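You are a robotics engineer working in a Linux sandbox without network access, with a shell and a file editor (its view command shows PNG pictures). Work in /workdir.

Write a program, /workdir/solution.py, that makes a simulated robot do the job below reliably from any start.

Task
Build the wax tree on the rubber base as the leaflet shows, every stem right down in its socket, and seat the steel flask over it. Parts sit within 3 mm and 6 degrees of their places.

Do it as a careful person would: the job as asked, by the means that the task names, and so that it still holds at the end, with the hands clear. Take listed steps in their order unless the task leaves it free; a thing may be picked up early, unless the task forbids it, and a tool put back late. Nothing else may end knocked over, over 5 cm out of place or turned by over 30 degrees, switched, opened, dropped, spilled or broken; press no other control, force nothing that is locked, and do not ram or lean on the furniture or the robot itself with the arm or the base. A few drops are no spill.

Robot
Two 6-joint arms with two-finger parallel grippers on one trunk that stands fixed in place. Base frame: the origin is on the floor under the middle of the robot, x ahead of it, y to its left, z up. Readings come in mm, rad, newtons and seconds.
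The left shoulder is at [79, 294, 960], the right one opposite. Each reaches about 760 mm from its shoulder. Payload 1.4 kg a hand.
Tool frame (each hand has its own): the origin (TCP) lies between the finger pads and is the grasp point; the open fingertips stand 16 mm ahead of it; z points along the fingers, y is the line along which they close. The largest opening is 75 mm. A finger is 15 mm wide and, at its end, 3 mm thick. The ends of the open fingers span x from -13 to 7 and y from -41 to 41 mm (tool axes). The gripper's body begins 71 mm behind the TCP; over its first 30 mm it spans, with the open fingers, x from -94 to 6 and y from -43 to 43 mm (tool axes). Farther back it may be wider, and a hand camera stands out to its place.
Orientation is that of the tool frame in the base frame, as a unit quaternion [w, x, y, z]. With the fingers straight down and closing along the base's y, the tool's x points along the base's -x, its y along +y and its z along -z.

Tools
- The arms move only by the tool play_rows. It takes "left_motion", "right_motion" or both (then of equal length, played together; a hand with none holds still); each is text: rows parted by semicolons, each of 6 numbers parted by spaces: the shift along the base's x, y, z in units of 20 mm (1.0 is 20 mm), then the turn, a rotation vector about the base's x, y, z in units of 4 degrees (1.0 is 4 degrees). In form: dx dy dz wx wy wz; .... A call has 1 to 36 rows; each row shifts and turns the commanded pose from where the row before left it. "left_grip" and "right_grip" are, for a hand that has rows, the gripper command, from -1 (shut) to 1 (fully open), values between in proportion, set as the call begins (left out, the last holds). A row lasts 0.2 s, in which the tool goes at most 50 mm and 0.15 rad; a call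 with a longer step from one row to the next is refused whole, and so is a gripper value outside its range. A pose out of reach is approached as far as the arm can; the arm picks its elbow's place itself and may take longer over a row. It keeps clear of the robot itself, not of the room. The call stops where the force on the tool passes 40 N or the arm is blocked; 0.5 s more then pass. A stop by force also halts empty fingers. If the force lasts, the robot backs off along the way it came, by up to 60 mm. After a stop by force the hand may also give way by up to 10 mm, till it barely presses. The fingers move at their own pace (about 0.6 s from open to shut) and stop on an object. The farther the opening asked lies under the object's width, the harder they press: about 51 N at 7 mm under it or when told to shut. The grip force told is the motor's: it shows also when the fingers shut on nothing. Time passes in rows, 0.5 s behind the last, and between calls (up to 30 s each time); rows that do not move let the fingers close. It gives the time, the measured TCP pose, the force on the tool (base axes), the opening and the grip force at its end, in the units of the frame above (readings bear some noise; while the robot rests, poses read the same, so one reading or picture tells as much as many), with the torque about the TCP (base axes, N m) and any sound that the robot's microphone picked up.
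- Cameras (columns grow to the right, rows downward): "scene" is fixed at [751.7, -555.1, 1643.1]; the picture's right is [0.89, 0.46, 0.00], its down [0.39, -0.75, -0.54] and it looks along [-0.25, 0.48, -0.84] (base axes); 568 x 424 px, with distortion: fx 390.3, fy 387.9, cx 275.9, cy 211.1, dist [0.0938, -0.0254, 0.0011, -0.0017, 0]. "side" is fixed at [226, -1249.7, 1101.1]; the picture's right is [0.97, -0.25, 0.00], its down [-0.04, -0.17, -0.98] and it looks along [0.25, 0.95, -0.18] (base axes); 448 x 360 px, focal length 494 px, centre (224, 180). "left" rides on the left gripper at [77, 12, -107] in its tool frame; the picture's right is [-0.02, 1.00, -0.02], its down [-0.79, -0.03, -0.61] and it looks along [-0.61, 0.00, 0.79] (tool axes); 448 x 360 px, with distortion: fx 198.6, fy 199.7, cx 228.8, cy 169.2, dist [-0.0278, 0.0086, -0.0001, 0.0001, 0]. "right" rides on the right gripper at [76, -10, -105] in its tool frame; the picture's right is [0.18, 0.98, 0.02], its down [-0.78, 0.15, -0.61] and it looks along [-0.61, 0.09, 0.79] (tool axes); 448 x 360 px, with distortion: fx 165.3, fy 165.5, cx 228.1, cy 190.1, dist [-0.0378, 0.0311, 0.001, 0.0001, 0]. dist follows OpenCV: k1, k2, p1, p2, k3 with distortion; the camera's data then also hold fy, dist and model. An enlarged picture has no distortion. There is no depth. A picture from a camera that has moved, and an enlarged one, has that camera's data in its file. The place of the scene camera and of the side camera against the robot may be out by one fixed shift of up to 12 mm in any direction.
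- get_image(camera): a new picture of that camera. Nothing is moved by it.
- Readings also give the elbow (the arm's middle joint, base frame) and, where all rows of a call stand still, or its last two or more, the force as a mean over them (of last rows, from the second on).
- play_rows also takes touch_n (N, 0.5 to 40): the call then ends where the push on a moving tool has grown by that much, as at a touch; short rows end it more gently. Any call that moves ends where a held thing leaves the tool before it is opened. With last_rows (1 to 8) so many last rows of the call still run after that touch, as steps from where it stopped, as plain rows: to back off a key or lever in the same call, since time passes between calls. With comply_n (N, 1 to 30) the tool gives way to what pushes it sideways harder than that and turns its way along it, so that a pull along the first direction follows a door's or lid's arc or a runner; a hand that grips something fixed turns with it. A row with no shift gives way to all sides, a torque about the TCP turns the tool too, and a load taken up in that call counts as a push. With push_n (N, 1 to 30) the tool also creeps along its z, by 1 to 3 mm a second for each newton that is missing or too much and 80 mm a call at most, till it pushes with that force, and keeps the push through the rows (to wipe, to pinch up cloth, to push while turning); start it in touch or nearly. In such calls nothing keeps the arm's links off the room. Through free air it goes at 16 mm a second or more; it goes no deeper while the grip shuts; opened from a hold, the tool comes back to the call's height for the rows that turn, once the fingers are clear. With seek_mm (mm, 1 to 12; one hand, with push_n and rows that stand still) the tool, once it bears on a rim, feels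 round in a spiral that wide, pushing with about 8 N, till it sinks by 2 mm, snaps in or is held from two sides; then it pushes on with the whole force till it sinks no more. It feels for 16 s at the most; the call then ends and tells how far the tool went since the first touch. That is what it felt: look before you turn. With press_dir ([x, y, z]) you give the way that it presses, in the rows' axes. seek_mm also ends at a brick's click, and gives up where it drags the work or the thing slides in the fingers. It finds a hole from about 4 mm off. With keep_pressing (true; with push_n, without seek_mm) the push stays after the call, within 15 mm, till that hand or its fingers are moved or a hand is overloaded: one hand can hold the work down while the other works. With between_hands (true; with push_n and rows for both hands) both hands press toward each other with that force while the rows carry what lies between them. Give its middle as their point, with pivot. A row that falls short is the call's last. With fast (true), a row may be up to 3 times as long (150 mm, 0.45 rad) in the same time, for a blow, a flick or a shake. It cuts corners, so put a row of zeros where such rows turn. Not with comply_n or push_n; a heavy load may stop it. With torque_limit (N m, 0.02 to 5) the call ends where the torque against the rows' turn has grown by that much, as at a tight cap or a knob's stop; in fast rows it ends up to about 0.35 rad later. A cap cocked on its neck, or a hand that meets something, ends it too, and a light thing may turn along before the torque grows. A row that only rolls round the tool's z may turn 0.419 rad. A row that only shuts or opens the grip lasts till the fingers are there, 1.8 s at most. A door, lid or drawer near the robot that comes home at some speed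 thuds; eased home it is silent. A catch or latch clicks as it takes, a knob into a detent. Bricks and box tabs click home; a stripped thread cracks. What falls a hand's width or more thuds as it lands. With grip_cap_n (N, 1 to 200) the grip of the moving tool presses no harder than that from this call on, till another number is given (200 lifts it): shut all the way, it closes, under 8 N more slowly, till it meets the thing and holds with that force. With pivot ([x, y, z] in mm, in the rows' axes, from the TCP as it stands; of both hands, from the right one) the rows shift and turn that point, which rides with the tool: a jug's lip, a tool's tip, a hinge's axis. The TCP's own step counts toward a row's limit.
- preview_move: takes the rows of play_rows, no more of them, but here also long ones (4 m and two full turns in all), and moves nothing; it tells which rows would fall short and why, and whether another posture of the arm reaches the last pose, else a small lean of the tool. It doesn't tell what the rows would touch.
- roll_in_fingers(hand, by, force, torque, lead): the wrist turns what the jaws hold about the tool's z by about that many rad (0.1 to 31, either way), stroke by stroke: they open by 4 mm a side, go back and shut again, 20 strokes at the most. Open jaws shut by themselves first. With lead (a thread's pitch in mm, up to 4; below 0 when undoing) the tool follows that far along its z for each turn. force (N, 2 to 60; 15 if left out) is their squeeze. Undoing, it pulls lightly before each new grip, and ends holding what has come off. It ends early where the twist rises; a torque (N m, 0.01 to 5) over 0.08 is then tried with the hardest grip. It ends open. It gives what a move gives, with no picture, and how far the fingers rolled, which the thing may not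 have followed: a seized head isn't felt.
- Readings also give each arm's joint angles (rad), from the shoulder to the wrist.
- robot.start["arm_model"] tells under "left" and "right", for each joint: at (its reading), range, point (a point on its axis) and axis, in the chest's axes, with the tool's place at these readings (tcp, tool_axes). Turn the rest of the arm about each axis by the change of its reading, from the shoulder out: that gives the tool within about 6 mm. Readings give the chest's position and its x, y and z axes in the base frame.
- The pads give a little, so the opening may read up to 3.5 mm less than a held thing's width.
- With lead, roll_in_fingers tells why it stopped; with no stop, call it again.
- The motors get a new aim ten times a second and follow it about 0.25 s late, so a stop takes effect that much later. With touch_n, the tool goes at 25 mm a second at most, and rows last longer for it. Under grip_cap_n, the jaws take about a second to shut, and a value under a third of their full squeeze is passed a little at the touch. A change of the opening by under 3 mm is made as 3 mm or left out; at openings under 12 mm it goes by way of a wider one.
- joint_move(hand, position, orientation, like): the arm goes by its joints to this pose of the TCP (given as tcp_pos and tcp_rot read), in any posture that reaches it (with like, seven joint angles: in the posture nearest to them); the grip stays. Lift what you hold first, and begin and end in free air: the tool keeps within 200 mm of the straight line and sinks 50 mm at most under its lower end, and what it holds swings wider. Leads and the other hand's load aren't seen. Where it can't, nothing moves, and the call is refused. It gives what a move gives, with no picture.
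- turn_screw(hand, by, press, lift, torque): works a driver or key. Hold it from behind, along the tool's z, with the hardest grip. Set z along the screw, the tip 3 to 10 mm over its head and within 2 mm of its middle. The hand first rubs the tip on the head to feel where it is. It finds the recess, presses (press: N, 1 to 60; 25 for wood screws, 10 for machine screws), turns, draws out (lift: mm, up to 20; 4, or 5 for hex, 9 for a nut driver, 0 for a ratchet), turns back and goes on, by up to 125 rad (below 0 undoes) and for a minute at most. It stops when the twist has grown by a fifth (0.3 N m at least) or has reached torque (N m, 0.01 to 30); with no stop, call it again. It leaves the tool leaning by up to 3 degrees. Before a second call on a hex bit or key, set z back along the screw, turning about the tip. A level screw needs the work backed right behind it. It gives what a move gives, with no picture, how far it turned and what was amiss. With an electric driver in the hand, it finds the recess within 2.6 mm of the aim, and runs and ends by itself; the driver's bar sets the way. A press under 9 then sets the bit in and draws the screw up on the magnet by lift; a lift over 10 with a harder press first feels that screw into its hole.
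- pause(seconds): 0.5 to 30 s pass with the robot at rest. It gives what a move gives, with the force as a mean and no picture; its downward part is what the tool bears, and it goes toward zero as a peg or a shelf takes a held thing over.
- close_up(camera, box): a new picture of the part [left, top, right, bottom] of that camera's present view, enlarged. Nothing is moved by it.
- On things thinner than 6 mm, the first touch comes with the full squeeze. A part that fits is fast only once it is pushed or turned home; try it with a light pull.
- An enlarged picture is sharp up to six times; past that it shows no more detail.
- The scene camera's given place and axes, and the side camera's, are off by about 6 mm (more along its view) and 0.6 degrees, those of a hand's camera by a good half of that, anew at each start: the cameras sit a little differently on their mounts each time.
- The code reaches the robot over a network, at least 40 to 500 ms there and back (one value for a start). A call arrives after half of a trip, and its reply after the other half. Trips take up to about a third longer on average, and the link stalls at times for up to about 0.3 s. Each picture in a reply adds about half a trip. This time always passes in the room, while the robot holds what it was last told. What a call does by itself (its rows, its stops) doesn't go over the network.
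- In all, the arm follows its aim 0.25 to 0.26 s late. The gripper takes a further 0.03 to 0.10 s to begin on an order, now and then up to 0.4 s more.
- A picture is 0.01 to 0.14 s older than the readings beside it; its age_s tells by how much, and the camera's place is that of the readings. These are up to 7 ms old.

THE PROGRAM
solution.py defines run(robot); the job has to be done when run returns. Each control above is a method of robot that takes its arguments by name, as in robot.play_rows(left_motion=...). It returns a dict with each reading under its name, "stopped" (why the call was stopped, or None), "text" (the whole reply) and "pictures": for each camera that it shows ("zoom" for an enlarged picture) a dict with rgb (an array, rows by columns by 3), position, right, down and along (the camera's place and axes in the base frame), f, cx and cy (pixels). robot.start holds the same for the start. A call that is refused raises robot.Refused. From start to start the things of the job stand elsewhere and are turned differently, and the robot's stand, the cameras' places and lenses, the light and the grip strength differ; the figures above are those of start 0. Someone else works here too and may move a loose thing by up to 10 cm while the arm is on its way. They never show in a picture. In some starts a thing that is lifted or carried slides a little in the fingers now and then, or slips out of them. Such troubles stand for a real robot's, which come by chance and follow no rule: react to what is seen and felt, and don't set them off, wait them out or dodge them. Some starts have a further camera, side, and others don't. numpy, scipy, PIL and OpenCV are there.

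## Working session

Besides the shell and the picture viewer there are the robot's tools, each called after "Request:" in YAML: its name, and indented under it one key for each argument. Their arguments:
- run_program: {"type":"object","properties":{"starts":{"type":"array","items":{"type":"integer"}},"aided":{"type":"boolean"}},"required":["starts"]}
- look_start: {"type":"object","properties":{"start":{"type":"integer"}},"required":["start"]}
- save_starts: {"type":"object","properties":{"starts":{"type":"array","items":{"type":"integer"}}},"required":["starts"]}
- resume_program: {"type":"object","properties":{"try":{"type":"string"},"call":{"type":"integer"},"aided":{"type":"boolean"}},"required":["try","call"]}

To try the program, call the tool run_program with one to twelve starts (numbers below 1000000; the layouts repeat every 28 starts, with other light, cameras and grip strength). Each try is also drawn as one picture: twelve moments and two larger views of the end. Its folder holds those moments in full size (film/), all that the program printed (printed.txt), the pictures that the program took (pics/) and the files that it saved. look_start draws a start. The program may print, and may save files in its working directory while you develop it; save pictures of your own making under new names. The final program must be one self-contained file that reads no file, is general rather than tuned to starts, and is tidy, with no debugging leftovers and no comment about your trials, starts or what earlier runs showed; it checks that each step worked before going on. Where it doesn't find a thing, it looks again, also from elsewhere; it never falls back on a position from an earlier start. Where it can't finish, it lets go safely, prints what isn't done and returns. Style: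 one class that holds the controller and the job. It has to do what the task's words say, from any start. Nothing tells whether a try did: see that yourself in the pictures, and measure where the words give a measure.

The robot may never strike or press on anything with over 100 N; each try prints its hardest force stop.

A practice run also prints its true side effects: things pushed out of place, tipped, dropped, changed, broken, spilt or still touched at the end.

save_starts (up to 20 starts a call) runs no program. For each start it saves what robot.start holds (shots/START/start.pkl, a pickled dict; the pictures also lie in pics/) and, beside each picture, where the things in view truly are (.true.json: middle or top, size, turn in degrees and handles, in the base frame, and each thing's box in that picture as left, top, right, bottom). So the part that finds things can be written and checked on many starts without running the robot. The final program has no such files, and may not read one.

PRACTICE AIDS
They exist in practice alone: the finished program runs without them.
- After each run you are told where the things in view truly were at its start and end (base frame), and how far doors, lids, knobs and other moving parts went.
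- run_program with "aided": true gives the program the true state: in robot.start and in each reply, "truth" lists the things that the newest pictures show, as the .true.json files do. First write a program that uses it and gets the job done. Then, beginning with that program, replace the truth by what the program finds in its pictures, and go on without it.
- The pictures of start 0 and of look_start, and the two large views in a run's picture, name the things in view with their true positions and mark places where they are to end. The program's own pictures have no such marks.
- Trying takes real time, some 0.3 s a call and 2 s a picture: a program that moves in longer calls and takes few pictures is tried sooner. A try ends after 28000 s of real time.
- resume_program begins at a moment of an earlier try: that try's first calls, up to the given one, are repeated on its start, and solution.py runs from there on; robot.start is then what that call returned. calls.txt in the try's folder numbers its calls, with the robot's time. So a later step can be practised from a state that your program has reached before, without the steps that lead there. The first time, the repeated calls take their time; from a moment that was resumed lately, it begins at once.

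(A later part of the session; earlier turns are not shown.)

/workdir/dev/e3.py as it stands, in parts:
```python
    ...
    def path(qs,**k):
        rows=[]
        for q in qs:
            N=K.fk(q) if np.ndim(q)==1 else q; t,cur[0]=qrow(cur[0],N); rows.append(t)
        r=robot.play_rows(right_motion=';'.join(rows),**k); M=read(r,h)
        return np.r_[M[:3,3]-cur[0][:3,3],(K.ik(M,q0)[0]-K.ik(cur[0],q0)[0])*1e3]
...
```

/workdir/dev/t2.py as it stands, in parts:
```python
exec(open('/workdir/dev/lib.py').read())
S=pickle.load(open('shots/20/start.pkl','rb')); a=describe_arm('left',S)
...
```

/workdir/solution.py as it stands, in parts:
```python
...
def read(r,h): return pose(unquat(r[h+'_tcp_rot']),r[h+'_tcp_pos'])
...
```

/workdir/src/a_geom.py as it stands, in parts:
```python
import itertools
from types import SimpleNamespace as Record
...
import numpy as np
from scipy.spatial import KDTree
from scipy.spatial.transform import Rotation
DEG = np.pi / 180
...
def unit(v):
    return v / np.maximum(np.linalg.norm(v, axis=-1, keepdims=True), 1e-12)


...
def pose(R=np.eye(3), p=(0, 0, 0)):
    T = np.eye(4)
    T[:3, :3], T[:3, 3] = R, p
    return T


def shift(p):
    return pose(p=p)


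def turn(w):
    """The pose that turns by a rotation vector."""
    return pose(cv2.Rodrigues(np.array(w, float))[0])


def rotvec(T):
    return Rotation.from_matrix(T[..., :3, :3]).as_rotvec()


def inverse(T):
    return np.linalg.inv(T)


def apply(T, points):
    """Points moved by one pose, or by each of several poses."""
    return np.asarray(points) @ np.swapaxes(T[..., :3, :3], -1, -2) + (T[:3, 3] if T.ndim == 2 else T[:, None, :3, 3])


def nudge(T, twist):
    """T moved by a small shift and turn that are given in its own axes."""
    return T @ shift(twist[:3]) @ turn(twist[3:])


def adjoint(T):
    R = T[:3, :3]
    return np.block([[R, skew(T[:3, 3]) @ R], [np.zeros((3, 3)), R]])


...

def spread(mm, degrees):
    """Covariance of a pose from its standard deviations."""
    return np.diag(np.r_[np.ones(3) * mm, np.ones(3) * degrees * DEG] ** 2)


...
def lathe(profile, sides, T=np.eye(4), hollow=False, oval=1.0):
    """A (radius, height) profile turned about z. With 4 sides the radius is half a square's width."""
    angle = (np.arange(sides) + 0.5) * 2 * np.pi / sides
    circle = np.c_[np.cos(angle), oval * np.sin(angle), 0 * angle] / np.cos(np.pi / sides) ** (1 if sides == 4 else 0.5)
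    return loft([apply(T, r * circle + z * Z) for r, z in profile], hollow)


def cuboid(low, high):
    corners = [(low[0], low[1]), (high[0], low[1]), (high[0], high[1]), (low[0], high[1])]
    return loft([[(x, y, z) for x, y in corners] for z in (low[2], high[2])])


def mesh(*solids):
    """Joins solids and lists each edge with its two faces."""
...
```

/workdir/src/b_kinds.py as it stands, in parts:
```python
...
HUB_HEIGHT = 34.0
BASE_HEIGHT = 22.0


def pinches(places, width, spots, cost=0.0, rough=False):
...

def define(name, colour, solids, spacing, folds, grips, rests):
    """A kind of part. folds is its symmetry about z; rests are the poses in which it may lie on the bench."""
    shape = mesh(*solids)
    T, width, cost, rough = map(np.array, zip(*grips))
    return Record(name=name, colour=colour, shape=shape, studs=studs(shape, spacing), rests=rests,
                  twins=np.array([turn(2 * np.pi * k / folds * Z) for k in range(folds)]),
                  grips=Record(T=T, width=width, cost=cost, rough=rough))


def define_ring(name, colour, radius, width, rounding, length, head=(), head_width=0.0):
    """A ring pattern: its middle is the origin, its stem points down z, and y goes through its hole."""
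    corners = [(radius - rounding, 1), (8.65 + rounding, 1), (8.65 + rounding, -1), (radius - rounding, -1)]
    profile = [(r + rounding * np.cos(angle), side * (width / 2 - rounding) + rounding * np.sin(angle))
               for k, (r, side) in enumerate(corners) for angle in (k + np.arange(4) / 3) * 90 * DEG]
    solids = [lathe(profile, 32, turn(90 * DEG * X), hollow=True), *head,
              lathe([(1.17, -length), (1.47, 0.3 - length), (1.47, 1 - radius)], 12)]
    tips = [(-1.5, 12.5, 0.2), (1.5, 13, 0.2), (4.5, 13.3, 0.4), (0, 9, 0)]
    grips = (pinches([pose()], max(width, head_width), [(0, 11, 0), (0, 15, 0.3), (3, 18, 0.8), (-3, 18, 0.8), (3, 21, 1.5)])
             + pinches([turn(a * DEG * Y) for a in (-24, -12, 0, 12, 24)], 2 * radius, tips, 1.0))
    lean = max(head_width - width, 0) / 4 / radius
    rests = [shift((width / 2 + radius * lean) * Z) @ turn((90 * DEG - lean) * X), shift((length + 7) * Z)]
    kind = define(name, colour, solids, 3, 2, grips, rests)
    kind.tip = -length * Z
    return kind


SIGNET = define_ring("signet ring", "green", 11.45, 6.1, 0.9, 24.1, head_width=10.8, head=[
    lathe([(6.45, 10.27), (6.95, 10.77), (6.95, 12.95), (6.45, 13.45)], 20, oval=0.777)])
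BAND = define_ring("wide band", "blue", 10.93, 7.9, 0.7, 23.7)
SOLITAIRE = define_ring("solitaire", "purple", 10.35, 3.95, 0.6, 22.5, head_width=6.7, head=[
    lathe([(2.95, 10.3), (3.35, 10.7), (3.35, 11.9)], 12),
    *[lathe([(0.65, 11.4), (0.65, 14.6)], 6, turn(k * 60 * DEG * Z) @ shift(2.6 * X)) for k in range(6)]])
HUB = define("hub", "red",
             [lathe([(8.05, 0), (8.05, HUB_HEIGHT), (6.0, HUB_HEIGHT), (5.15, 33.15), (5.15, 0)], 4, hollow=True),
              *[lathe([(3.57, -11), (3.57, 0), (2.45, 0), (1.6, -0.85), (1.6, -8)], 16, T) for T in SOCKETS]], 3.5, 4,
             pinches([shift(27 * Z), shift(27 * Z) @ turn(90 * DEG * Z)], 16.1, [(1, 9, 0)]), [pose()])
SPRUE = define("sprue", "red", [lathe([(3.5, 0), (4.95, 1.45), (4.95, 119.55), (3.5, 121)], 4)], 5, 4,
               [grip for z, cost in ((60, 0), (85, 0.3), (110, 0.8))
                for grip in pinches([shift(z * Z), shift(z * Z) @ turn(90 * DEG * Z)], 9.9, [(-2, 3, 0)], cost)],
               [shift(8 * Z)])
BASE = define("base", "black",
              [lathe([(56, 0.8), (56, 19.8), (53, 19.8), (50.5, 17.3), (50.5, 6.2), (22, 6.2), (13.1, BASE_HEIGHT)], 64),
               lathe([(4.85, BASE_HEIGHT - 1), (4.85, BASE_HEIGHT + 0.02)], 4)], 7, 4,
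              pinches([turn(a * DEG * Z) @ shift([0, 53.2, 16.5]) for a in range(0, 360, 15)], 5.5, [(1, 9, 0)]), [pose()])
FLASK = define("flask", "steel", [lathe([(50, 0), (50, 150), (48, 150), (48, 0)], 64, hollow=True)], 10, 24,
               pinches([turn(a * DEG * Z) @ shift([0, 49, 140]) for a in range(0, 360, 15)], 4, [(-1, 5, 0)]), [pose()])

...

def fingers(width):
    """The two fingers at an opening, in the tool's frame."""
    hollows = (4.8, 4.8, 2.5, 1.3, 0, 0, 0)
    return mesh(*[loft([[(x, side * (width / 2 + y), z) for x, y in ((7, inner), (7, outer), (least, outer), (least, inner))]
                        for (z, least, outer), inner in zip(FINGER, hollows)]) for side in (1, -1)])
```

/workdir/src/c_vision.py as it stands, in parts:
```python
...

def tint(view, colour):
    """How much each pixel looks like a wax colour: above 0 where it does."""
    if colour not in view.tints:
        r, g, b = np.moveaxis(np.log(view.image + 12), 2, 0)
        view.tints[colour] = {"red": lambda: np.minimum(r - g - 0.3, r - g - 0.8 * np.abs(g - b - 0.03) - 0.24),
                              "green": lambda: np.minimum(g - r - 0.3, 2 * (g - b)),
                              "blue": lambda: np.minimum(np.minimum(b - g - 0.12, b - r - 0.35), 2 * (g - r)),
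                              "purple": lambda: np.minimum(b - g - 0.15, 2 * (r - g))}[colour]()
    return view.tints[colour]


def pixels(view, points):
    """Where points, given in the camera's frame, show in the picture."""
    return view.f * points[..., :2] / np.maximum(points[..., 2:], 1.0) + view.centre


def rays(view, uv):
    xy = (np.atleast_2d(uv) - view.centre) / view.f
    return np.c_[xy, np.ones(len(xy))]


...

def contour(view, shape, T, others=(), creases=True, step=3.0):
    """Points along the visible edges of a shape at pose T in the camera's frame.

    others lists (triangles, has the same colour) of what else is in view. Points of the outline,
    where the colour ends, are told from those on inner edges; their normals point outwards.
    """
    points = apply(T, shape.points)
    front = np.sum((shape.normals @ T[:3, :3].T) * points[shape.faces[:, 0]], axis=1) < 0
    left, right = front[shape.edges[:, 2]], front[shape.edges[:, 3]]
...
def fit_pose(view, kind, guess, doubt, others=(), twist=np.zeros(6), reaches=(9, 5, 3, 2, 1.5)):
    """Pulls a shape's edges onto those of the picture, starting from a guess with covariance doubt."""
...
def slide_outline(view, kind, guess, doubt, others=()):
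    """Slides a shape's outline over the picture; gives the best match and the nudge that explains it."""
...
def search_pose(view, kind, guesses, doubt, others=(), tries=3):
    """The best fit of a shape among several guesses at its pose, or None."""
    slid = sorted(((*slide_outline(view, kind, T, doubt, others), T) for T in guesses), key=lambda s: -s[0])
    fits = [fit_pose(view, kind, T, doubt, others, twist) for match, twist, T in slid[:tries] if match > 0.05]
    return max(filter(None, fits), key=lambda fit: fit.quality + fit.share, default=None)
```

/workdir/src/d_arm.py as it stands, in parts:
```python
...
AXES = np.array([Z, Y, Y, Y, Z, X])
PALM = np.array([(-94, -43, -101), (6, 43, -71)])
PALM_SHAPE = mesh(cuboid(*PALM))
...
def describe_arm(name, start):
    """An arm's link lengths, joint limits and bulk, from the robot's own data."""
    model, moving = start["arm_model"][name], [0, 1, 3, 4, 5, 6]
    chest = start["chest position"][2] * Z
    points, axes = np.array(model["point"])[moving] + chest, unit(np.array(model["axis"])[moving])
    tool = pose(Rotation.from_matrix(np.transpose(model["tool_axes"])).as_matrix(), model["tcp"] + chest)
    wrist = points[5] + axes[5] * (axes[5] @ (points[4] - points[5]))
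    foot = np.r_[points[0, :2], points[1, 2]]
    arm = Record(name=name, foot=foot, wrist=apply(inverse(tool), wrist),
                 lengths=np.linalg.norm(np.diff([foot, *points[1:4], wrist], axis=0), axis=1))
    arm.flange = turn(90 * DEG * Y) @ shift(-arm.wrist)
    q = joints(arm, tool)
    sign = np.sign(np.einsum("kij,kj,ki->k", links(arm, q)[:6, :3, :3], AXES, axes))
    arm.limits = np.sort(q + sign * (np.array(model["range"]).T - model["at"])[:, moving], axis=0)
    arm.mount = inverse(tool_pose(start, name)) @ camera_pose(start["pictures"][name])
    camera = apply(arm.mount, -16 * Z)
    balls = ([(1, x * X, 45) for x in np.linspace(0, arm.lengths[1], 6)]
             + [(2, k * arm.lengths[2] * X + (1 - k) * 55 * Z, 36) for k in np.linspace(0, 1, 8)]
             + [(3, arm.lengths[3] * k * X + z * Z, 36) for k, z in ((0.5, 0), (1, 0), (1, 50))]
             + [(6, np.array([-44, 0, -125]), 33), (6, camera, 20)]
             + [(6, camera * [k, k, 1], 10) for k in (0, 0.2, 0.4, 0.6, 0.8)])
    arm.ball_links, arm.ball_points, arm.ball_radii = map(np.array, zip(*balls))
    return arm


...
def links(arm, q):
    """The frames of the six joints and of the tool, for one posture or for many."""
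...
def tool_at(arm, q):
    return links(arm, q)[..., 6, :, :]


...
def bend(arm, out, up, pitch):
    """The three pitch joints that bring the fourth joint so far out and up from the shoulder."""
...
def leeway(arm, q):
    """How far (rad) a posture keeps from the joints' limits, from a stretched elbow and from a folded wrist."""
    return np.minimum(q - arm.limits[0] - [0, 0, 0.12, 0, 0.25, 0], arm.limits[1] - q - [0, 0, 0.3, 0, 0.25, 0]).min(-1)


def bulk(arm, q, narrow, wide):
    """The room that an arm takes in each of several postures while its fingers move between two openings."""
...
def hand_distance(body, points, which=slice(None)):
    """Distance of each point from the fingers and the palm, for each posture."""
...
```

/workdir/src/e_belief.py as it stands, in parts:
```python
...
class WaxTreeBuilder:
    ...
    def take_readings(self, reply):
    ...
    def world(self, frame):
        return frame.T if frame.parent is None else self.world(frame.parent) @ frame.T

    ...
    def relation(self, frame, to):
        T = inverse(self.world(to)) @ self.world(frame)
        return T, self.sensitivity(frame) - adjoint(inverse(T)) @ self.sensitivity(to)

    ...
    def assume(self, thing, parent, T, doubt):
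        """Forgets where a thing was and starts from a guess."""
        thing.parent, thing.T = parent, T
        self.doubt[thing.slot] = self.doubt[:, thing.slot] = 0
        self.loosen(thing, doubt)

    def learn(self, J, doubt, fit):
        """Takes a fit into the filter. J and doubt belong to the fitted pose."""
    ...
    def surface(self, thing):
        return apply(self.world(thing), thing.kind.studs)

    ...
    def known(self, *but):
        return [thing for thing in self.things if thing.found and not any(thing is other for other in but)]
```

```bash
cd /workdir && python3 - <<'E'
s=open('src/a_geom.py').read()
s=s.replace('from scipy.spatial import KDTree','from scipy.linalg import block_diag\nfrom scipy.spatial import KDTree')
s=s.replace('''def adjoint(T):''','''def difference(A, B):
    """The nudge that takes A to B."""
    T = inverse(A) @ B
    return np.r_[T[:3, 3], rotvec(T)]


def adjoint(T):''')
s=s.replace('''def spread(mm, degrees):
    """Covariance of a pose from its standard deviations."""
    return np.diag(np.r_[np.ones(3) * mm, np.ones(3) * degrees * DEG] ** 2)
''','''def spread(mm, degrees, T=np.eye(4)):
    """Covariance of a pose T from its standard deviations along and about the axes that T is given in."""
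    root = np.kron(np.eye(2), T[:3, :3].T) * np.r_[np.ones(3) * mm, np.ones(3) * degrees * DEG]
    return root @ root.T
''')
open('src/a_geom.py','w').write(s)

s=open('src/b_kinds.py').read()
s=s.replace('''def define(name''','''def rest(T=np.eye(4), holder=0.0, wobble=0.3):
    """A way to lie on the bench, or to stand in a holder of some height, leaning by some degrees."""
    return Record(T=T, holder=holder, doubt=spread((15, 15, 1.5 if holder else 0.3), (wobble, wobble, 12), T))


def define(name''')
s=s.replace("rests = [shift((width / 2 + radius * lean) * Z) @ turn((90 * DEG - lean) * X), shift((length + 7) * Z)]",
"rests = [rest(shift((width / 2 + radius * lean) * Z) @ turn((90 * DEG - lean) * X), wobble=1.5),\n             rest(shift((length + 7) * Z), RACK_HEIGHT, 2)]")
s=s.replace("[pose()])\nSPRUE","[rest()])\nSPRUE").replace("[shift(8 * Z)])","[rest(shift(8 * Z), 28, 1)])").replace("(1, 9, 0)]), [pose()])","(1, 9, 0)]), [rest()])").replace("(-1, 5, 0)]), [pose()])","(-1, 5, 0)]), [rest()])\nTIERS = (SIGNET, BAND, SOLITAIRE)\nPARTS = (BASE, FLASK, SPRUE) + 3 * (HUB,) + 4 * TIERS")
s=s.replace("BASE_HEIGHT = 22.0\n","BASE_HEIGHT = 22.0\nRACK_HEIGHT = 17.0\n")
s=s.replace("def fingers(width)","@functools.lru_cache\ndef fingers(width)")
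s+='''@functools.lru_cache
def holder(height):
    """The wood round a part that stands in a holder."""
    return mesh(cuboid((-21, -21, 0), (21, 21, height)))


'''
open('src/b_kinds.py','w').write(s)
s=open('src/a_geom.py').read()
s=s.replace('import itertools','import functools\nimport itertools')
open('src/a_geom.py','w').write(s)

s=open('src/c_vision.py').read()
s=s.replace('''def tint(view''','''def lens_of(picture):
    return Record(f=picture["f"], centre=np.array([picture["cx"], picture["cy"]]) - 0.5,
                  size=np.array(picture["rgb"].shape[1::-1]))


def view_of(picture, camera, scale=1):
    view = lens_of(picture)
    view.f, view.centre, view.size = scale * view.f, scale * (view.centre + 0.5) - 0.5, scale * view.size
    view.image = cv2.GaussianBlur(cv2.resize(picture["rgb"], tuple(view.size)).astype(np.float32), (0, 0), 0.7)
    view.camera, view.tints, view.fields = camera, {}, {}
    view.rgb = cv2.resize(picture["rgb"], tuple(view.size))  # DEV
    return view


def tint(view''')
s=s.replace('''def rays(view''','''def in_view(view, points, border=0.0):
    uv = pixels(view, points) / view.size
    return (points[..., 2] > 30) & ((uv > border) & (uv < 1 - border)).all(-1)


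def rays(view''')
s=s.replace('''def contour(view''','''def occluders(scenery, eye, middle, radius, colour=None):
    """Triangles, in the frame of a camera at eye, of what shows near a ball; and whether they have this colour."""
    back = inverse(eye)
    centres = apply(back, [middle] + [item.middle for item in scenery])
    cones = np.arcsin(np.minimum(np.array([radius] + [item.radius for item in scenery]) / np.linalg.norm(centres, axis=1), 1))
    near = np.arccos(np.clip(unit(centres) @ unit(centres[0]), -1, 1)) < cones + cones[0]
    return [(apply(back @ item.T, item.shape.points)[item.shape.faces], item.colour == colour)
            for item in itertools.compress(scenery, near[1:])]


def prop(shape, T, colour="", owner=None):
    """An item of scenery: something that may hide a thing."""
    return Record(shape=shape, T=T, colour=colour, owner=owner, middle=apply(T, shape.middle),
                  radius=shape.radius * np.linalg.norm(T[:3, 0]))


def contour(view''')
open('src/c_vision.py','w').write(s)

s=open('src/d_arm.py').read()
s=s.replace('''PALM = np''','''JOINT_OFFSET = np.array([0.012, 0.015, 0.015, 0.02, 0.02, 0.05])  # how far the joints may be from their readings
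JOINT_DRIFT = np.array([0.002, 0.006, 0.006, 0.006, 0.006, 0.006])  # how much that changes over a radian of travel
JOINT_PLAY = np.array([0.003, 0.0015, 0.0015, 0.004, 0.005, 0.006])  # how much of it is new after each move
BALL = mesh(lathe([(0.5, -0.9), (1, -0.35), (1, 0.35), (0.5, 0.9)], 7))
PALM = np''').replace("apply(arm.mount, -16 * Z)","apply(arm.mount, -14 * Z)").replace("(6, camera, 20)","(6, camera, 18)")
s+='''def arms_distance(body, rival):
    """Distance between an arm in each of its postures and the other arm in any of its postures."""
    centres, radii = rival.balls.reshape(-1, 3), np.tile(rival.radii, len(rival.balls))
    between_balls = np.linalg.norm(body.balls[:, :, None] - centres, axis=-1) - body.radii[:, None]
    return (np.minimum(between_balls.min(1), hand_distance(body, centres)) - radii).min(1)


def trunk_distance(body):
    """Distance of an arm's wrist and hand from the robot's trunk and from its own upper arm."""
    centres = np.concatenate([body.balls[:, 14:], apply(body.T, [(0, 0, -15), (-44, 0, -75)])], axis=1)
    beam = np.hypot(np.maximum(centres[..., 0] - 140, 0), np.maximum(centres[..., 2] - 900, 0))
    own = (np.linalg.norm(centres[:, :, None] - body.balls[:, None, :8], axis=-1) - body.radii[:8]).min(2)
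    return (np.minimum(np.minimum(beam, own), centres[..., 0] - 50) - np.r_[body.radii[14:], 45, 70]).min(1)


def lookouts(arm, random):
    """Many postures from which an arm's camera might watch, with the camera's pose in each."""
    heading, out, up, pitch, swing, roll = random.uniform([-1.4, 80, -130, -0.3, -1.2, -1.9], [1.4, 480, 330, 2.1, 1.2, 1.9], (16000, 6)).T
    q = np.stack([heading, *bend(arm, out, up, pitch), swing, roll], axis=-1)
    q = q[leeway(arm, q) > 0.12]
    q = q[trunk_distance(bulk(arm, q, 0, 75)) > 25]
    return Record(q=q, eye=tool_at(arm, q) @ arm.mount)


def raised(arm, q, height, drawn_in):
    """A posture with the tool lifted to at least some height and drawn toward the shoulder."""
    frames = links(arm, q)
    x, y, up = frames[3, :3, 3] - frames[1, :3, 3]
    up += max(height - frames[6, 2, 3], 0)
    longest = max(np.linalg.norm(frames[3, :3, 3] - frames[1, :3, 3]), 0.98 * arm.lengths[1:3].sum())
    out = min(max(np.hypot(x, y) - drawn_in, min(np.hypot(x, y), 150)), np.sqrt(max(longest ** 2 - up ** 2, 0)))
    return np.clip(np.r_[q[0], bend(arm, out, up, q[1:4].sum()), q[4:]], arm.limits[0] + 0.08, arm.limits[1] - 0.08)


# ---------------------------------------------------------------- the bench

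BENCH_HEIGHT = 740.0  # where the search for the bench's top begins
CELL = 5.0
BENCH_GRID = np.stack(np.meshgrid(np.arange(100, 1000, CELL), np.arange(-750, 750, CELL), [0.0], indexing="ij"), axis=-1)[:, :, 0]


def cells(points):
    """Index into the bench's maps for each point."""
    index = np.rint((points[..., :2] - BENCH_GRID[0, 0, :2]) / CELL).astype(int)
    return tuple(np.moveaxis(np.clip(index, 0, np.array(BENCH_GRID.shape[:2]) - 1), -1, 0))


'''
open('src/d_arm.py','w').write(s)
E
cat > src/f_look.py <<'E'
    # ------------------------------------------------------------ looking

    def photograph(self, camera, box, scale=1):
        reply = self.robot.close_up(camera=camera.name, box=[round(edge) for edge in box])
        return view_of(reply["pictures"]["zoom"], camera, scale)

    def zoom_on(self, camera, points, margin):
        """An enlarged picture of some points with a margin (mm) round them, or None if the camera misses them."""
        lens, seen = camera.lens, apply(inverse(self.world(camera)), points)
        seen = seen[in_view(lens, seen)]
        if len(seen) <= len(points) / 2:
            return None
        uv = pixels(lens, seen)
        size = np.ptp(uv, axis=0) + 2 * margin * lens.f / seen[:, 2].mean()
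        half = np.clip((size / lens.size).max(), 1 / 6, 1) * lens.size / 2
        centre = np.clip((uv.min(0) + uv.max(0)) / 2, half, lens.size - half)
        return self.photograph(camera, np.r_[centre - half, centre + half])

    def scenery(self, arms):
        """The parts, their holders and these arms."""
        items = [prop(thing.kind.shape, self.world(thing), thing.kind.colour, thing) for thing in self.known()]
        items += [self.holder_at(thing.rest, self.world(thing)) for thing in self.known() if thing.parent is self.bench and thing.rest.holder]
        return items + [item for arm in arms for item in self.arm_scenery(arm, arm.q, arm.width)]

    def arm_scenery(self, arm, q, width):
        body = bulk(arm, q, 0, 0)
        return ([prop(fingers(width), body.T[0], "black", arm), prop(PALM_SHAPE, body.T[0], "black")]
                + [prop(BALL, pose(radius * np.eye(3), centre), "black") for centre, radius in zip(body.balls[0], body.radii)])

    def holder_at(self, rest, T):
        return prop(holder(rest.holder), self.bench.T @ shift(T[:3, 3] * [1, 1, 0]))

    def measure(self, view, frame, kind, slack=0.12):
        """Fits a shape where it is expected in a picture and learns from that. Tells whether it was there."""
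        guess, J = self.relation(frame, view.camera)
        ray = np.r_[guess[:3, 3] @ guess[:3, :3], 0, 0, 0]
        doubt = J @ self.doubt @ J.T + spread(slack, 30 * slack / kind.shape.radius) + np.outer(ray, ray) * 0.004 ** 2
        others = occluders([item for item in self.scenery(self.arms) if item.owner is not frame], self.world(view.camera),
                           apply(self.world(frame), kind.shape.middle), kind.shape.radius + 5, kind.colour)
        fit = search_pose(view, kind, [guess], doubt, others)
        if fit and fit.quality < 0.75:
            fits = [fit_pose(view, kind, guess, doubt, others, twist) for twist in (fit.twist, 0 * fit.twist)]
            fit = max(filter(None, fits + [fit]), key=lambda fit: fit.quality)
        self.last_fit, self.last_doubt = fit, doubt  # DEV
        if not fit or fit.quality < 0.6 or fit.support < 30 or fit.twist @ np.linalg.solve(doubt, fit.twist) > 50:
            return False
        self.learn(J, doubt, fit)
        return True

    def look(self, camera, things):
        """Takes one picture of some things and tells for each whether it was seen where expected."""
        doubts = [J[:3] @ self.doubt @ J[:3].T for _, J in (self.relation(thing, camera) for thing in things)]
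        view = self.zoom_on(camera, np.vstack([self.surface(thing) for thing in things]), 5 + 1.5 * np.sqrt(max(map(np.trace, doubts))))
        return np.array([bool(view) and self.measure(view, thing, thing.kind) for thing in things])

    def look_at_fingers(self, camera, arm):
        shape = fingers(arm.width)
        view = self.zoom_on(camera, apply(arm.T, shape.points[shape.points[:, 2] > -30]), 15)
        return bool(view) and self.measure(view, arm, Record(shape=shape, colour="black"), 0.5)

    # ------------------------------------------------------------ searching the bench

    def missing(self, kind):
        return [thing for thing in self.things if thing.kind is kind and not thing.found]

    def on_bench(self, view, uv, height):
        """Where the rays through some pixels come to a height over the bench."""
        eye = self.world(view.camera)
        ways = rays(view, uv) @ eye[:3, :3].T
        return eye[:3, 3] + ways * (self.bench.T[2, 3] + height - eye[2, 3]) / np.minimum(ways[:, 2:], -1e-3)

    def within_reach(self, points):
        distance = np.min([np.linalg.norm((points - arm.foot)[..., :2], axis=-1) for arm in self.arms], axis=0)
        return (distance < 820) & (points[..., 0] > 150) & (np.abs(points[..., 1]) < 620)

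    def spot_by_outline(self, view, kind):
        """Places on the bench where a picture looks most like a big round part."""
        eye, rest, found = self.world(view.camera), kind.rests[0], []
        for place in BENCH_GRID[::14, ::14][self.within_reach(BENCH_GRID[::14, ::14])]:
            guess = inverse(eye) @ self.bench.T @ shift(place)
            if in_view(view, apply(guess, kind.shape.middle)):
                match, twist = slide_outline(view, kind, guess, spread((30, 30, 5), 0))
                found.append((match, (eye @ nudge(guess, twist))[:3, 3]))
        places = []
        for match, place in sorted(found, key=lambda item: -item[0]):
            if match > 0.12 and all(np.linalg.norm(place - other) > 30 for other in places):
                places.append(place)
        return [(kind, rest, place) for place in places[:3]]

    def spot_by_colour(self, view, kind):
        """Places on the bench where a picture has a patch of a part's colour and size that nothing known explains."""
        back = inverse(self.world(view.camera))
        mask = cv2.morphologyEx((tint(view, kind.colour) > 0).astype(np.uint8), cv2.MORPH_CLOSE, np.ones((3, 3)))
        for thing in self.known():
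            seen = apply(back, self.surface(thing))
            if thing.kind.colour == kind.colour and seen[:, 2].min() > 30:
                hull = cv2.convexHull(np.rint(pixels(view, seen)).astype(np.int32))
                cv2.polylines(cv2.fillConvexPoly(mask, hull, 0), [hull], True, 0, 3)
        found = []
        for *corner, width, height, area in cv2.connectedComponentsWithStats(mask)[2][1:]:
            for rest in kind.rests:
                place = self.on_bench(view, np.add(corner, [width / 2, height / 2]), apply(rest.T, kind.shape.middle)[2] + rest.holder / 3)[0]
                scale = apply(back, place)[2] / view.f / kind.shape.radius
                if self.within_reach(place) and 0.65 < np.hypot(width, height) * scale < 3.5 and area * (scale * kind.shape.radius) ** 2 > 25:
                    found.append((kind, rest, place))
        return found

    def identify(self, view, kind, rest, place):
        """Checks in a close picture whether a missing part rests near a place, and takes it into the filter if so."""
        thing, eye = self.missing(kind)[0], self.world(view.camera)
        upright = abs(rest.T[2, 2]) > 0.9
        poses = [self.bench.T @ shift(place * [1, 1, 0]) @ turn(yaw * Z) @ rest.T
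                 for yaw in np.arange(0, 2 * np.pi / (len(kind.twins) if upright else 1) - 0.01, 18 * DEG)]
        others = occluders(self.scenery(self.arms), eye, apply(poses[0], kind.shape.middle), kind.shape.radius + 15, kind.colour)
        fit = search_pose(view, rest.seen, [inverse(eye) @ T for T in poses], rest.doubt + spread(np.sqrt(self.doubt[2, 2] + 25), 1), others)
        self.last_fit = fit  # DEV
        if not fit or fit.quality < 0.5:
            return False
        T = inverse(self.bench.T) @ eye @ fit.T @ inverse(rest.T)
        T = shift(T[:3, 3] * [1, 1, 0]) @ turn(np.arctan2(T[1, 0], T[0, 0]) * Z) @ rest.T
        middle = apply(self.bench.T @ T, kind.shape.middle)
        if any(np.linalg.norm(self.middle(other) - middle) < 15 for other in self.known()):
            return False
        self.assume(thing, self.bench, T, rest.doubt)
        thing.rest, thing.found = rest, True
        thing.found = self.measure(view, thing, kind)
        return thing.found

    def scan(self, camera):
        """Searches all that a camera sees for the parts that are missing."""
        size, tried = camera.lens.size, []

        def follow_up(spots):
            for kind, rest, place in spots:
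                fresh = all(rest is not other or np.linalg.norm(place - there) > 10 for other, there in tried)
                if fresh and self.missing(kind) and all(np.linalg.norm(self.middle(thing) - place) > 15 for thing in self.known()):
                    tried.append((rest, place))
                    view = self.zoom_on(camera, apply(self.bench.T @ shift(place * [1, 1, 0]) @ rest.T, kind.studs), 18)
                    if view:
                        self.identify(view, kind, rest, place)

        whole = self.photograph(camera, np.r_[0, 0, size], 2)
        for kind in (BASE, FLASK):
            if self.missing(kind):
                follow_up(self.spot_by_outline(whole, kind))
        for corner in sorted(itertools.product((0, 0.3, 0.6), repeat=2), key=lambda corner: -corner.count(0.3)):
            kinds = [kind for kind in (SPRUE, HUB, *TIERS) if self.missing(kind)]
            probes = size * (corner + np.array(list(itertools.product((0.05, 0.2, 0.35), repeat=2))))
            if kinds and self.within_reach(self.on_bench(whole, 2 * probes, 0)).any():
                tile = self.photograph(camera, np.r_[size * corner, size * corner + 0.4 * size])
                for kind in kinds:
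                    follow_up(self.spot_by_colour(tile, kind))
        return whole

E
cat > src/g_move.py <<'E'
    # ------------------------------------------------------------ moving

    def play(self, arm, aims, **options):
        """Sends postures as rows. The robot rounds each row, so the sum of what was sent is kept."""
        for first in range(0, len(aims), 36):
            rows = []
            for T in tool_at(arm, np.array(aims[first:first + 36])):
                step, spin = np.round(T[:3, 3] - arm.sent[:3, 3], 1), np.round(rotvec(T @ inverse(arm.sent)), 3)
                arm.sent = pose((turn(spin) @ arm.sent)[:3, :3], arm.sent[:3, 3] + step)
                rows.append(" ".join(f"{value:.6f}" for value in np.r_[step / 20, spin / (4 * DEG)]))
            reply = self.robot.play_rows(**{f"{arm.name}_motion": ";".join(rows)}, **options)
            self.take_readings(reply)
            self.reply = reply  # DEV
            if reply["stopped"]:
                raise RuntimeError(f"the {arm.name} arm was stopped: {reply['stopped']}")

    def follow(self, arm, postures, **options):
        """Moves through postures, one a row, leading each joint by as much as its friction holds it back."""
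        aims = []
        for q in postures:
            arm.lead, arm.goal = np.clip(arm.lead + 4 * (q - arm.goal), -arm.friction, arm.friction), q
            aims.append(q + arm.lead + arm.trim)
        self.play(arm, aims + aims[-1:], **options)

E
python3 - <<'E'
s=open('/workdir/src/b_kinds.py').read()
s=s.replace('''    T, width, cost, rough = map''','''    for way in rests:
        hidden = np.array([-np.inf, -np.inf, way.holder - way.T[2, 3] if way.holder else -np.inf])
        way.seen = Record(colour=colour, shape=mesh(*[(np.maximum(points, hidden + 0.01 * points * Z), faces) for points, faces in solids]))
    T, width, cost, rough = map''')
open('/workdir/src/b_kinds.py','w').write(s)
E
cat > dev/debug.py <<'E'

# ================= DEV harness
import pickle, time, traceback, os
np.set_printoptions(precision=2, suppress=True, linewidth=220)
LOG = open('log.txt', 'w')
def log(*a): print(*a, file=LOG, flush=True)
def draw(view, fits, k=1):
    im = cv2.resize((255*(view.rgb[..., ::-1]/255)**.75).astype(np.uint8), None, fx=k, fy=k, interpolation=cv2.INTER_CUBIC)
    for f in fits:
        if f is None: continue
        for p, g, o in zip(pixels(view, apply(f.T, f.edge.local)), f.good, f.edge.outline):
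            cv2.circle(im, tuple(np.round((p+.5)*k-.5).astype(int).tolist()), 0 if g else 1, ((0, 255, 255) if o else (255, 255, 0)) if g else (255, 0, 255), -1)
    return im
class Tap:
    def __init__(s, robot): s.r = robot; s.start = robot.start; s.Refused = robot.Refused; s.n = 0; s.tape = []; s.wait = 0
    def __getattr__(s, name):
        def call(**k):
            s.n += 1; t = time.time()
            try: r = getattr(s.r, name)(**k)
            except s.Refused as e:
                s.tape.append((name, k, str(e))); log(f'[{s.n}] refused', name, e); raise
            finally: s.wait += time.time()-t
            s.tape.append((name, k, {a: ({c: {x: y for x, y in p.items() if x != 'rgb'} for c, p in b.items()} if a == 'pictures' else b) for a, b in r.items() if a != 'text'}))
            if r.get('stopped') or 'sound' in r['text'] or 'heard' in r['text']: log(f'[{s.n}] !!', [l for l in r['text'].split('\n') if not l.startswith(('left_', 'right_', 'chest', 'clock'))])
            return r
        return call
class Dbg(WaxTreeBuilder):
    def __init__(s, robot):
        s.film = {}; super().__init__(robot)
    def keep(s, view, tag):
        view.fits = getattr(view, 'fits', [])+[s.last_fit]; view.tags = getattr(view, 'tags', [])+[tag]
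        s.film[view.n] = (view.camera.name+' '+' '.join(view.tags), cv2.imencode('.jpg', draw(view, view.fits), [1, 88])[1].tobytes())
    def photograph(s, *a, **k):
        v = super().photograph(*a, **k); v.n = s.robot.n; return v
    def measure(s, view, frame, kind, *a, **k):
        ok = super().measure(view, frame, kind, *a, **k); f = s.last_fit; name = getattr(kind, 'name', 'fingers')[:6]
        t = f'{name} '+(f'q{f.quality:.2f} n{f.support} m{f.twist@np.linalg.solve(s.last_doubt, f.twist):.0f}' if f else '-')+('' if ok else ' NO')
        log(f'      [{view.n}] {view.camera.name} {t}', np.r_[f.twist[:3], f.twist[3:]/DEG].round(1) if f else ''); s.keep(view, t); return ok
    def identify(s, view, kind, rest, place):
        ok = super().identify(view, kind, rest, place); f = s.last_fit
        log(f'    [{view.n}] identify', view.camera.name, kind.name, rest.holder, place.round(), f and round(f.quality, 2), ok)
        if not hasattr(view, 'fits'): s.keep(view, f'?{kind.name[:6]} {f and round(f.quality, 2)}')
        return ok
def run(robot):
    tap = Tap(robot); t0 = time.time(); b = Dbg(tap)
    try: main(b)
    except Exception: log(traceback.format_exc()); print(traceback.format_exc()[-600:])
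    finally:
        print(f'calls {tap.n} time {time.time()-t0:.0f} wait {tap.wait:.0f}')
        pickle.dump(b.film, open('film.pkl', 'wb')); pickle.dump((robot.start, tap.tape), open('tape.pkl', 'wb'))
E
cat > dev/x1.py <<'E'
def main(b):
    for cam in sorted(b.fixed_cameras,key=lambda c:c.name)+[a.camera for a in b.arms]:
        b.scan(cam); log('after',cam.name,'missing',[t.kind.name for t in b.things if not t.found])
    for t in b.known(): log(t.kind.name,b.middle(t))
    print('bench',b.bench.T[2,3],'missing',[t.kind.name for t in b.things if not t.found])
E
cat > mk.sh <<'E'
#!/bin/sh
cat src/[a-y]_*.py dev/debug.py dev/$1.py > solution.py && python3 -m py_compile solution.py
E
chmod +x mk.sh; ./mk.sh x1; ls runs/013_start20 runs/013_start20/pics | head -30
```

```text
runs/013_start20:
calls.txt
film
film.png
log.pkl
pics
printed.txt
solution.py

runs/013_start20/pics:
000_left.json
000_left.png
000_right.json
000_right.png
000_scene.json
000_scene.png
000_side.json
000_side.png
001_scene.json
001_scene.png
002_zoom.json
002_zoom.png
003_side.json
003_side.png
004_zoom.json
004_zoom.png
007_left.json
007_left.png
008_zoom.json
008_zoom.png
```

Request:
run_program:
  starts: [20,7,27]

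```text
start 20: the program ran to its end; ended at 18 s after 54 calls; force stops 0; side effects: none; picture: runs/014_start20/film.png
truly, at the start (base frame, mm): rubber sprue base middle [406.0, 52.0, 750.0], turned 137.0 degrees; square wax sprue middle [597.0, -95.0, 807.0], turned -81.0 degrees; wax sprue hub middle [441.0, -133.0, 756.0], turned -78.0 degrees; signet ring pattern middle [248.0, 332.0, 743.0], turned -115.0 degrees; signet ring pattern middle [314.0, -67.0, 743.0], turned 92.0 degrees; signet ring pattern middle [586.0, 186.0, 743.0], turned -49.0 degrees; signet ring pattern middle [519.0, -123.0, 743.0], turned 104.0 degrees; wax sprue hub middle [461.0, -51.0, 756.0], turned -49.0 degrees; wide band pattern middle [380.0, 276.0, 764.0], turned -1.0 degrees; wide band pattern middle [431.0, 284.0, 764.0], turned 145.0 degrees; wide band pattern middle [425.0, 327.0, 764.0], turned 16.0 degrees; wide band pattern middle [393.0, 189.0, 764.0], turned 164.0 degrees; wax sprue hub middle [370.0, -170.0, 756.0], turned -174.0 degrees; solitaire pattern middle [386.0, 233.0, 764.0], turned 79.0 degrees; solitaire pattern middle [374.0, 320.0, 764.0], turned -92.0 degrees; solitaire pattern middle [438.0, 240.0, 764.0], turned -1.0 degrees
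truly, at the end (base frame, mm): rubber sprue base middle [406.0, 52.0, 750.0], turned 137.0 degrees; square wax sprue middle [597.0, -95.0, 807.0], turned -81.0 degrees; wax sprue hub middle [441.0, -133.0, 756.0], turned -78.0 degrees; signet ring pattern middle [248.0, 332.0, 743.0], turned -115.0 degrees; signet ring pattern middle [314.0, -67.0, 743.0], turned 92.0 degrees; signet ring pattern middle [586.0, 186.0, 743.0], turned -49.0 degrees; signet ring pattern middle [519.0, -123.0, 743.0], turned 104.0 degrees; wax sprue hub middle [461.0, -51.0, 756.0], turned -49.0 degrees; wide band pattern middle [380.0, 276.0, 764.0], turned -1.0 degrees; wide band pattern middle [431.0, 284.0, 764.0], turned 145.0 degrees; wide band pattern middle [425.0, 327.0, 764.0], turned 16.0 degrees; wide band pattern middle [393.0, 189.0, 764.0], turned 164.0 degrees; wax sprue hub middle [370.0, -170.0, 756.0], turned -174.0 degrees; solitaire pattern middle [386.0, 233.0, 764.0], turned 79.0 degrees; solitaire pattern middle [374.0, 320.0, 764.0], turned -92.0 degrees; solitaire pattern middle [438.0, 240.0, 764.0], turned -1.0 degrees
bench 740.4488911703704 missing []
calls 54 time 34 wait 24

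start 7: the program ran to its end; ended at 22 s after 61 calls; force stops 0; side effects: none; picture: runs/014_start7/film.png
truly, at the start (base frame, mm): rubber sprue base middle [545.0, -57.0, 753.0], turned -71.0 degrees; square wax sprue middle [378.0, -163.0, 810.0], turned -179.0 degrees; wax sprue hub middle [265.0, 119.0, 759.0], turned -142.0 degrees; signet ring pattern middle [392.0, 182.0, 745.0], turned 153.0 degrees; signet ring pattern middle [407.0, 43.0, 745.0], turned -132.0 degrees; signet ring pattern middle [571.0, 166.0, 745.0], turned 2.0 degrees; signet ring pattern middle [235.0, -51.0, 745.0], turned 150.0 degrees; wax sprue hub middle [348.0, -67.0, 759.0], turned -19.0 degrees; wide band pattern middle [496.0, 299.0, 766.0], turned 55.0 degrees; wide band pattern middle [536.0, 163.0, 766.0], turned 180.0 degrees; wide band pattern middle [544.0, 251.0, 766.0], turned -93.0 degrees; wide band pattern middle [485.0, 168.0, 766.0], turned 101.0 degrees; wax sprue hub middle [386.0, -225.0, 759.0], turned 92.0 degrees; solitaire pattern middle [548.0, 295.0, 767.0], turned 36.0 degrees; solitaire pattern middle [488.0, 212.0, 767.0], turned 69.0 degrees; solitaire pattern middle [540.0, 207.0, 767.0], turned 38.0 degrees
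truly, at the end (base frame, mm): rubber sprue base middle [545.0, -57.0, 753.0], turned -71.0 degrees; square wax sprue middle [378.0, -163.0, 810.0], turned -179.0 degrees; wax sprue hub middle [265.0, 119.0, 759.0], turned -142.0 degrees; signet ring pattern middle [392.0, 182.0, 745.0], turned 153.0 degrees; signet ring pattern middle [407.0, 43.0, 745.0], turned -132.0 degrees; signet ring pattern middle [571.0, 166.0, 745.0], turned 2.0 degrees; signet ring pattern middle [235.0, -51.0, 745.0], turned 150.0 degrees; wax sprue hub middle [348.0, -67.0, 759.0], turned -19.0 degrees; wide band pattern middle [496.0, 299.0, 766.0], turned 55.0 degrees; wide band pattern middle [536.0, 163.0, 766.0], turned 180.0 degrees; wide band pattern middle [544.0, 251.0, 766.0], turned -93.0 degrees; wide band pattern middle [485.0, 168.0, 766.0], turned 101.0 degrees; wax sprue hub middle [386.0, -225.0, 759.0], turned 92.0 degrees; solitaire pattern middle [548.0, 295.0, 767.0], turned 36.0 degrees; solitaire pattern middle [488.0, 212.0, 767.0], turned 69.0 degrees; solitaire pattern middle [540.0, 207.0, 767.0], turned 38.0 degrees
bench 735.8504187338317 missing []
calls 61 time 37 wait 28

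start 27: the program ran to its end; ended at 13 s after 51 calls; force stops 0; side effects: none; picture: runs/014_start27/film.png
truly, at the start (base frame, mm): rubber sprue base middle [471.0, -173.0, 760.0], turned -81.0 degrees; square wax sprue middle [525.0, -373.0, 817.0], turned 75.0 degrees; wax sprue hub middle [364.0, -251.0, 766.0], turned -56.0 degrees; signet ring pattern middle [344.0, 101.0, 752.0], turned 47.0 degrees; signet ring pattern middle [620.0, 138.0, 752.0], turned -1.0 degrees; signet ring pattern middle [480.0, 147.0, 752.0], turned -156.0 degrees; signet ring pattern middle [350.0, -160.0, 752.0], turned -154.0 degrees; wax sprue hub middle [367.0, -461.0, 766.0], turned 39.0 degrees; wide band pattern middle [503.0, 78.0, 773.0], turned 134.0 degrees; wide band pattern middle [475.0, -21.0, 773.0], turned 152.0 degrees; wide band pattern middle [537.0, -50.0, 773.0], turned 124.0 degrees; wide band pattern middle [526.0, -7.0, 773.0], turned -43.0 degrees; wax sprue hub middle [472.0, -265.0, 766.0], turned 10.0 degrees; solitaire pattern middle [453.0, 64.0, 774.0], turned 76.0 degrees; solitaire pattern middle [515.0, 35.0, 774.0], turned -13.0 degrees; solitaire pattern middle [487.0, -63.0, 774.0], turned 21.0 degrees
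truly, at the end (base frame, mm): rubber sprue base middle [471.0, -173.0, 760.0], turned -81.0 degrees; square wax sprue middle [525.0, -373.0, 817.0], turned 75.0 degrees; wax sprue hub middle [364.0, -251.0, 766.0], turned -56.0 degrees; signet ring pattern middle [344.0, 101.0, 752.0], turned 47.0 degrees; signet ring pattern middle [620.0, 138.0, 752.0], turned -1.0 degrees; signet ring pattern middle [480.0, 147.0, 752.0], turned -156.0 degrees; signet ring pattern middle [350.0, -160.0, 752.0], turned -154.0 degrees; wax sprue hub middle [367.0, -461.0, 766.0], turned 39.0 degrees; wide band pattern middle [503.0, 78.0, 773.0], turned 134.0 degrees; wide band pattern middle [475.0, -21.0, 773.0], turned 152.0 degrees; wide band pattern middle [537.0, -50.0, 773.0], turned 124.0 degrees; wide band pattern middle [526.0, -7.0, 773.0], turned -43.0 degrees; wax sprue hub middle [472.0, -265.0, 766.0], turned 10.0 degrees; solitaire pattern middle [453.0, 64.0, 774.0], turned 76.0 degrees; solitaire pattern middle [515.0, 35.0, 774.0], turned -13.0 degrees; solitaire pattern middle [487.0, -63.0, 774.0], turned 21.0 degrees
bench 750.185994336326 missing []
calls 51 time 30 wait 21
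```

```bash
cd /workdir && cat > dev/film.py <<'E'
import sys,pickle,cv2,numpy as np,glob
sys.path.insert(0,'/workdir/dev')
# film.py RUN cols scale a-b c d-e
d=sorted(glob.glob(f'/workdir/runs/*{sys.argv[1]}'))[-1]; F=pickle.load(open(d+'/film.pkl','rb')); cols=int(sys.argv[2]); k=float(sys.argv[3]); sel=[]
for a in sys.argv[4:]:
    r=[int(x) for x in a.split('-')]; sel+=[n for n in sorted(F) if r[0]<=n<=r[-1]]
W,H=int(448*k),int(360*k); out=np.zeros((H*((len(sel)+cols-1)//cols),W*cols,3),np.uint8)
for i,n in enumerate(sel):
    im=cv2.imdecode(np.frombuffer(F[n][1],np.uint8),1); s=min(W/im.shape[1],H/im.shape[0]); im=cv2.resize(im,None,fx=s,fy=s,interpolation=cv2.INTER_AREA if s<1 else cv2.INTER_CUBIC)[:H,:W].copy()
    t=f'{n} {F[n][0]}'; m=int(W/7)
    for j in range(0,len(t),m):
        for c,w in(((0,0,0),2),((255,255,255),1)): cv2.putText(im,t[j:j+m],(2,11+12*(j//m)),0,.38,c,w,cv2.LINE_AA)
    out[i//cols*H:i//cols*H+im.shape[0],i%cols*W:i%cols*W+im.shape[1]]=im
cv2.imwrite('/workdir/v/a.png',out); print(d,len(sel))
E
cat runs/014_start7/log.txt | cut -c1-120 | head -70; python3 dev/film.py 014_start7 9 .4 1-61
```

```text
      [2] scene base q0.98 n759 m0 [ 0.  -0.  -5.5 -0.1 -0.2  0.2]
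    [2] identify scene base 0.0 [548. -56. 740.] 0.98 True
      [3] scene flask q0.99 n662 m0 [-0.   0.   2.1  0.1 -0.   0. ]
    [3] identify scene flask 0.0 [ 683. -279.  735.] 0.99 True
    [5] identify scene sprue 28 [309.  70. 814.] 0.28 False
      [6] scene sprue q0.96 n245 m0 [ 2.1 -1.9  0.6 -0.3 -0.2  0.1]
    [6] identify scene sprue 28 [383. -99. 814.] 0.96 True
      [7] scene hub q0.92 n254 m0 [ 0.  -1.8 -1.7  0.   0.  -0. ]
    [7] identify scene hub 0.0 [265. 125. 754.] 0.92 True
    [8] identify scene hub 0.0 [488. 282. 754.] 0.14 False
    [9] identify scene hub 0.0 [487. 269. 754.] 0.13 False
    [10] identify scene hub 0.0 [485. 238. 754.] 0.11 False
    [11] identify scene hub 0.0 [482. 223. 754.] 0.1 False
    [12] identify scene hub 0.0 [541. 228. 754.] 0.12 False
      [13] scene hub q0.93 n282 m1 [-1.2 -2.1 -2.5  0.1 -0.1 -0. ]
    [13] identify scene hub 0.0 [346. -60. 754.] 0.93 True
      [14] scene hub q0.90 n303 m0 [-0.4 -0.4 -1.2  0.   0.  -0.1]
    [14] identify scene hub 0.0 [ 385. -218.  754.] 0.9 True
      [15] scene signet q0.84 n120 m0 [-1.5 -1.3 -0.9  0.   0.2 -0.9]
    [15] identify scene signet ring 0.0 [393. 195. 739.] 0.84 True
      [16] scene signet q0.53 n70 m2 NO [-0.7 -6.5 -0.6  2.8  0.4 -0.3]
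    [16] identify scene signet ring 17.0 [407. 168. 767.] 0.53 False
      [17] scene signet q0.88 n133 m0 [-0.8 -0.9 -0.3 -0.5 -0.2 -0.8]
    [17] identify scene signet ring 0.0 [232. -40. 739.] 0.88 True
      [18] scene signet q0.63 n87 m0 [-0.3 -4.7 -0.3 -0.3  0.6  0.9]
    [18] identify scene signet ring 17.0 [252. -59. 767.] 0.63 True
      [19] scene signet q0.93 n145 m1 [ 0.1 -0.7 -0.7  1.2 -0.   0.2]
    [19] identify scene signet ring 0.0 [403.  52. 739.] 0.93 True
    [20] identify scene wide band 0.0 [481. 346. 739.] 0.26 False
      [21] scene wide b q0.94 n80 m0 [-1.8 -2.7 -1.   0.4 -0.1 -0.4]
    [21] identify scene wide band 17.0 [492. 315. 765.] 0.94 True
    [22] identify scene wide band 0.0 [489. 335. 739.] None False
    [23] identify scene wide band 0.0 [471. 204. 739.] 0.38 False
      [24] scene wide b q0.97 n94 m0 [ 1.5 -4.1 -0.9  0.3 -0.1 -0.3]
    [24] identify scene wide band 17.0 [482. 178. 765.] 0.97 True
    [25] identify scene wide band 0.0 [524. 203. 739.] None False
    [26] identify scene wide band 0.0 [527. 191. 739.] None False
    [27] identify scene solitaire 0.0 [475. 301. 738.] 0.32 False
      [28] scene solita q0.90 n146 m0 [-2.  -5.5  0.6 -0.1  0.1  0.3]
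    [28] identify scene solitaire 17.0 [487. 269. 766.] 0.9 True
    [29] identify scene solitaire 0.0 [483. 290. 738.] None False
      [30] scene solita q0.88 n138 m0 [ 0.3  0.1 -0.5  0.   0.3 -0.1]
    [30] identify scene solitaire 17.0 [494. 258. 766.] 0.88 True
      [31] scene solita q0.72 n15 m0 NO [ 0.1  0.  -0.4 -0.   2.8  0.2]
    [31] identify scene solitaire 0.0 [471. 256. 738.] 0.72 False
      [32] scene solita q0.92 n134 m0 [-1.3 -1.2 -0.2  0.1 -0.2  0.2]
    [32] identify scene solitaire 17.0 [483. 225. 766.] 0.92 True
    [33] identify scene solitaire 0.0 [479. 246. 738.] None False
    [34] identify scene solitaire 0.0 [524. 254. 738.] None False
    [35] identify scene solitaire 0.0 [533. 236. 738.] None False
    [36] identify scene solitaire 0.0 [515. 200. 738.] 0.0 False
    [39] identify scene wide band 0.0 [208. 504. 739.] 0.21 False
    [40] identify scene wide band 17.0 [228. 467. 765.] 0.18 False
    [43] identify scene wide band 0.0 [708. 498. 739.] 0.22 False
    [44] identify scene wide band 17.0 [711. 461. 765.] 0.25 False
    [45] identify scene wide band 0.0 [532. 292. 739.] 0.41 False
    [46] identify scene wide band 17.0 [541. 264. 765.] 0.99 False
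    [47] identify scene solitaire 0.0 [532. 347. 738.] 0.45 False
      [48] scene solita q0.89 n146 m0 [ 0.3  0.8  0.7 -0.1 -0.  -0. ]
    [48] identify scene solitaire 17.0 [542. 313. 766.] 0.89 True
after scene missing ['wide band', 'wide band']
    [54] identify side wide band 0.0 [741. 458. 739.] 0.44 False
    [55] identify side wide band 17.0 [701. 371. 765.] 0.37 False
    [56] identify side wide band 0.0 [536. 425. 739.] 0.43 False
      [57] side wide b q0.92 n31 m0 [-2.2 -0.7 -1.3 -0.5  0.   1.9]
    [57] identify side wide band 17.0 [510. 340. 765.] 0.92 True
    [58] identify side wide band 0.0 [588. 365. 739.] 0.33 False
      [59] side wide b q0.95 n45 m0 [-2.2  0.   2.   0.9  0.  -0.1]
    [59] identify side wide band 17.0 [559. 285. 765.] 0.95 True
after side missing []
/workdir/runs/014_start7 48
```

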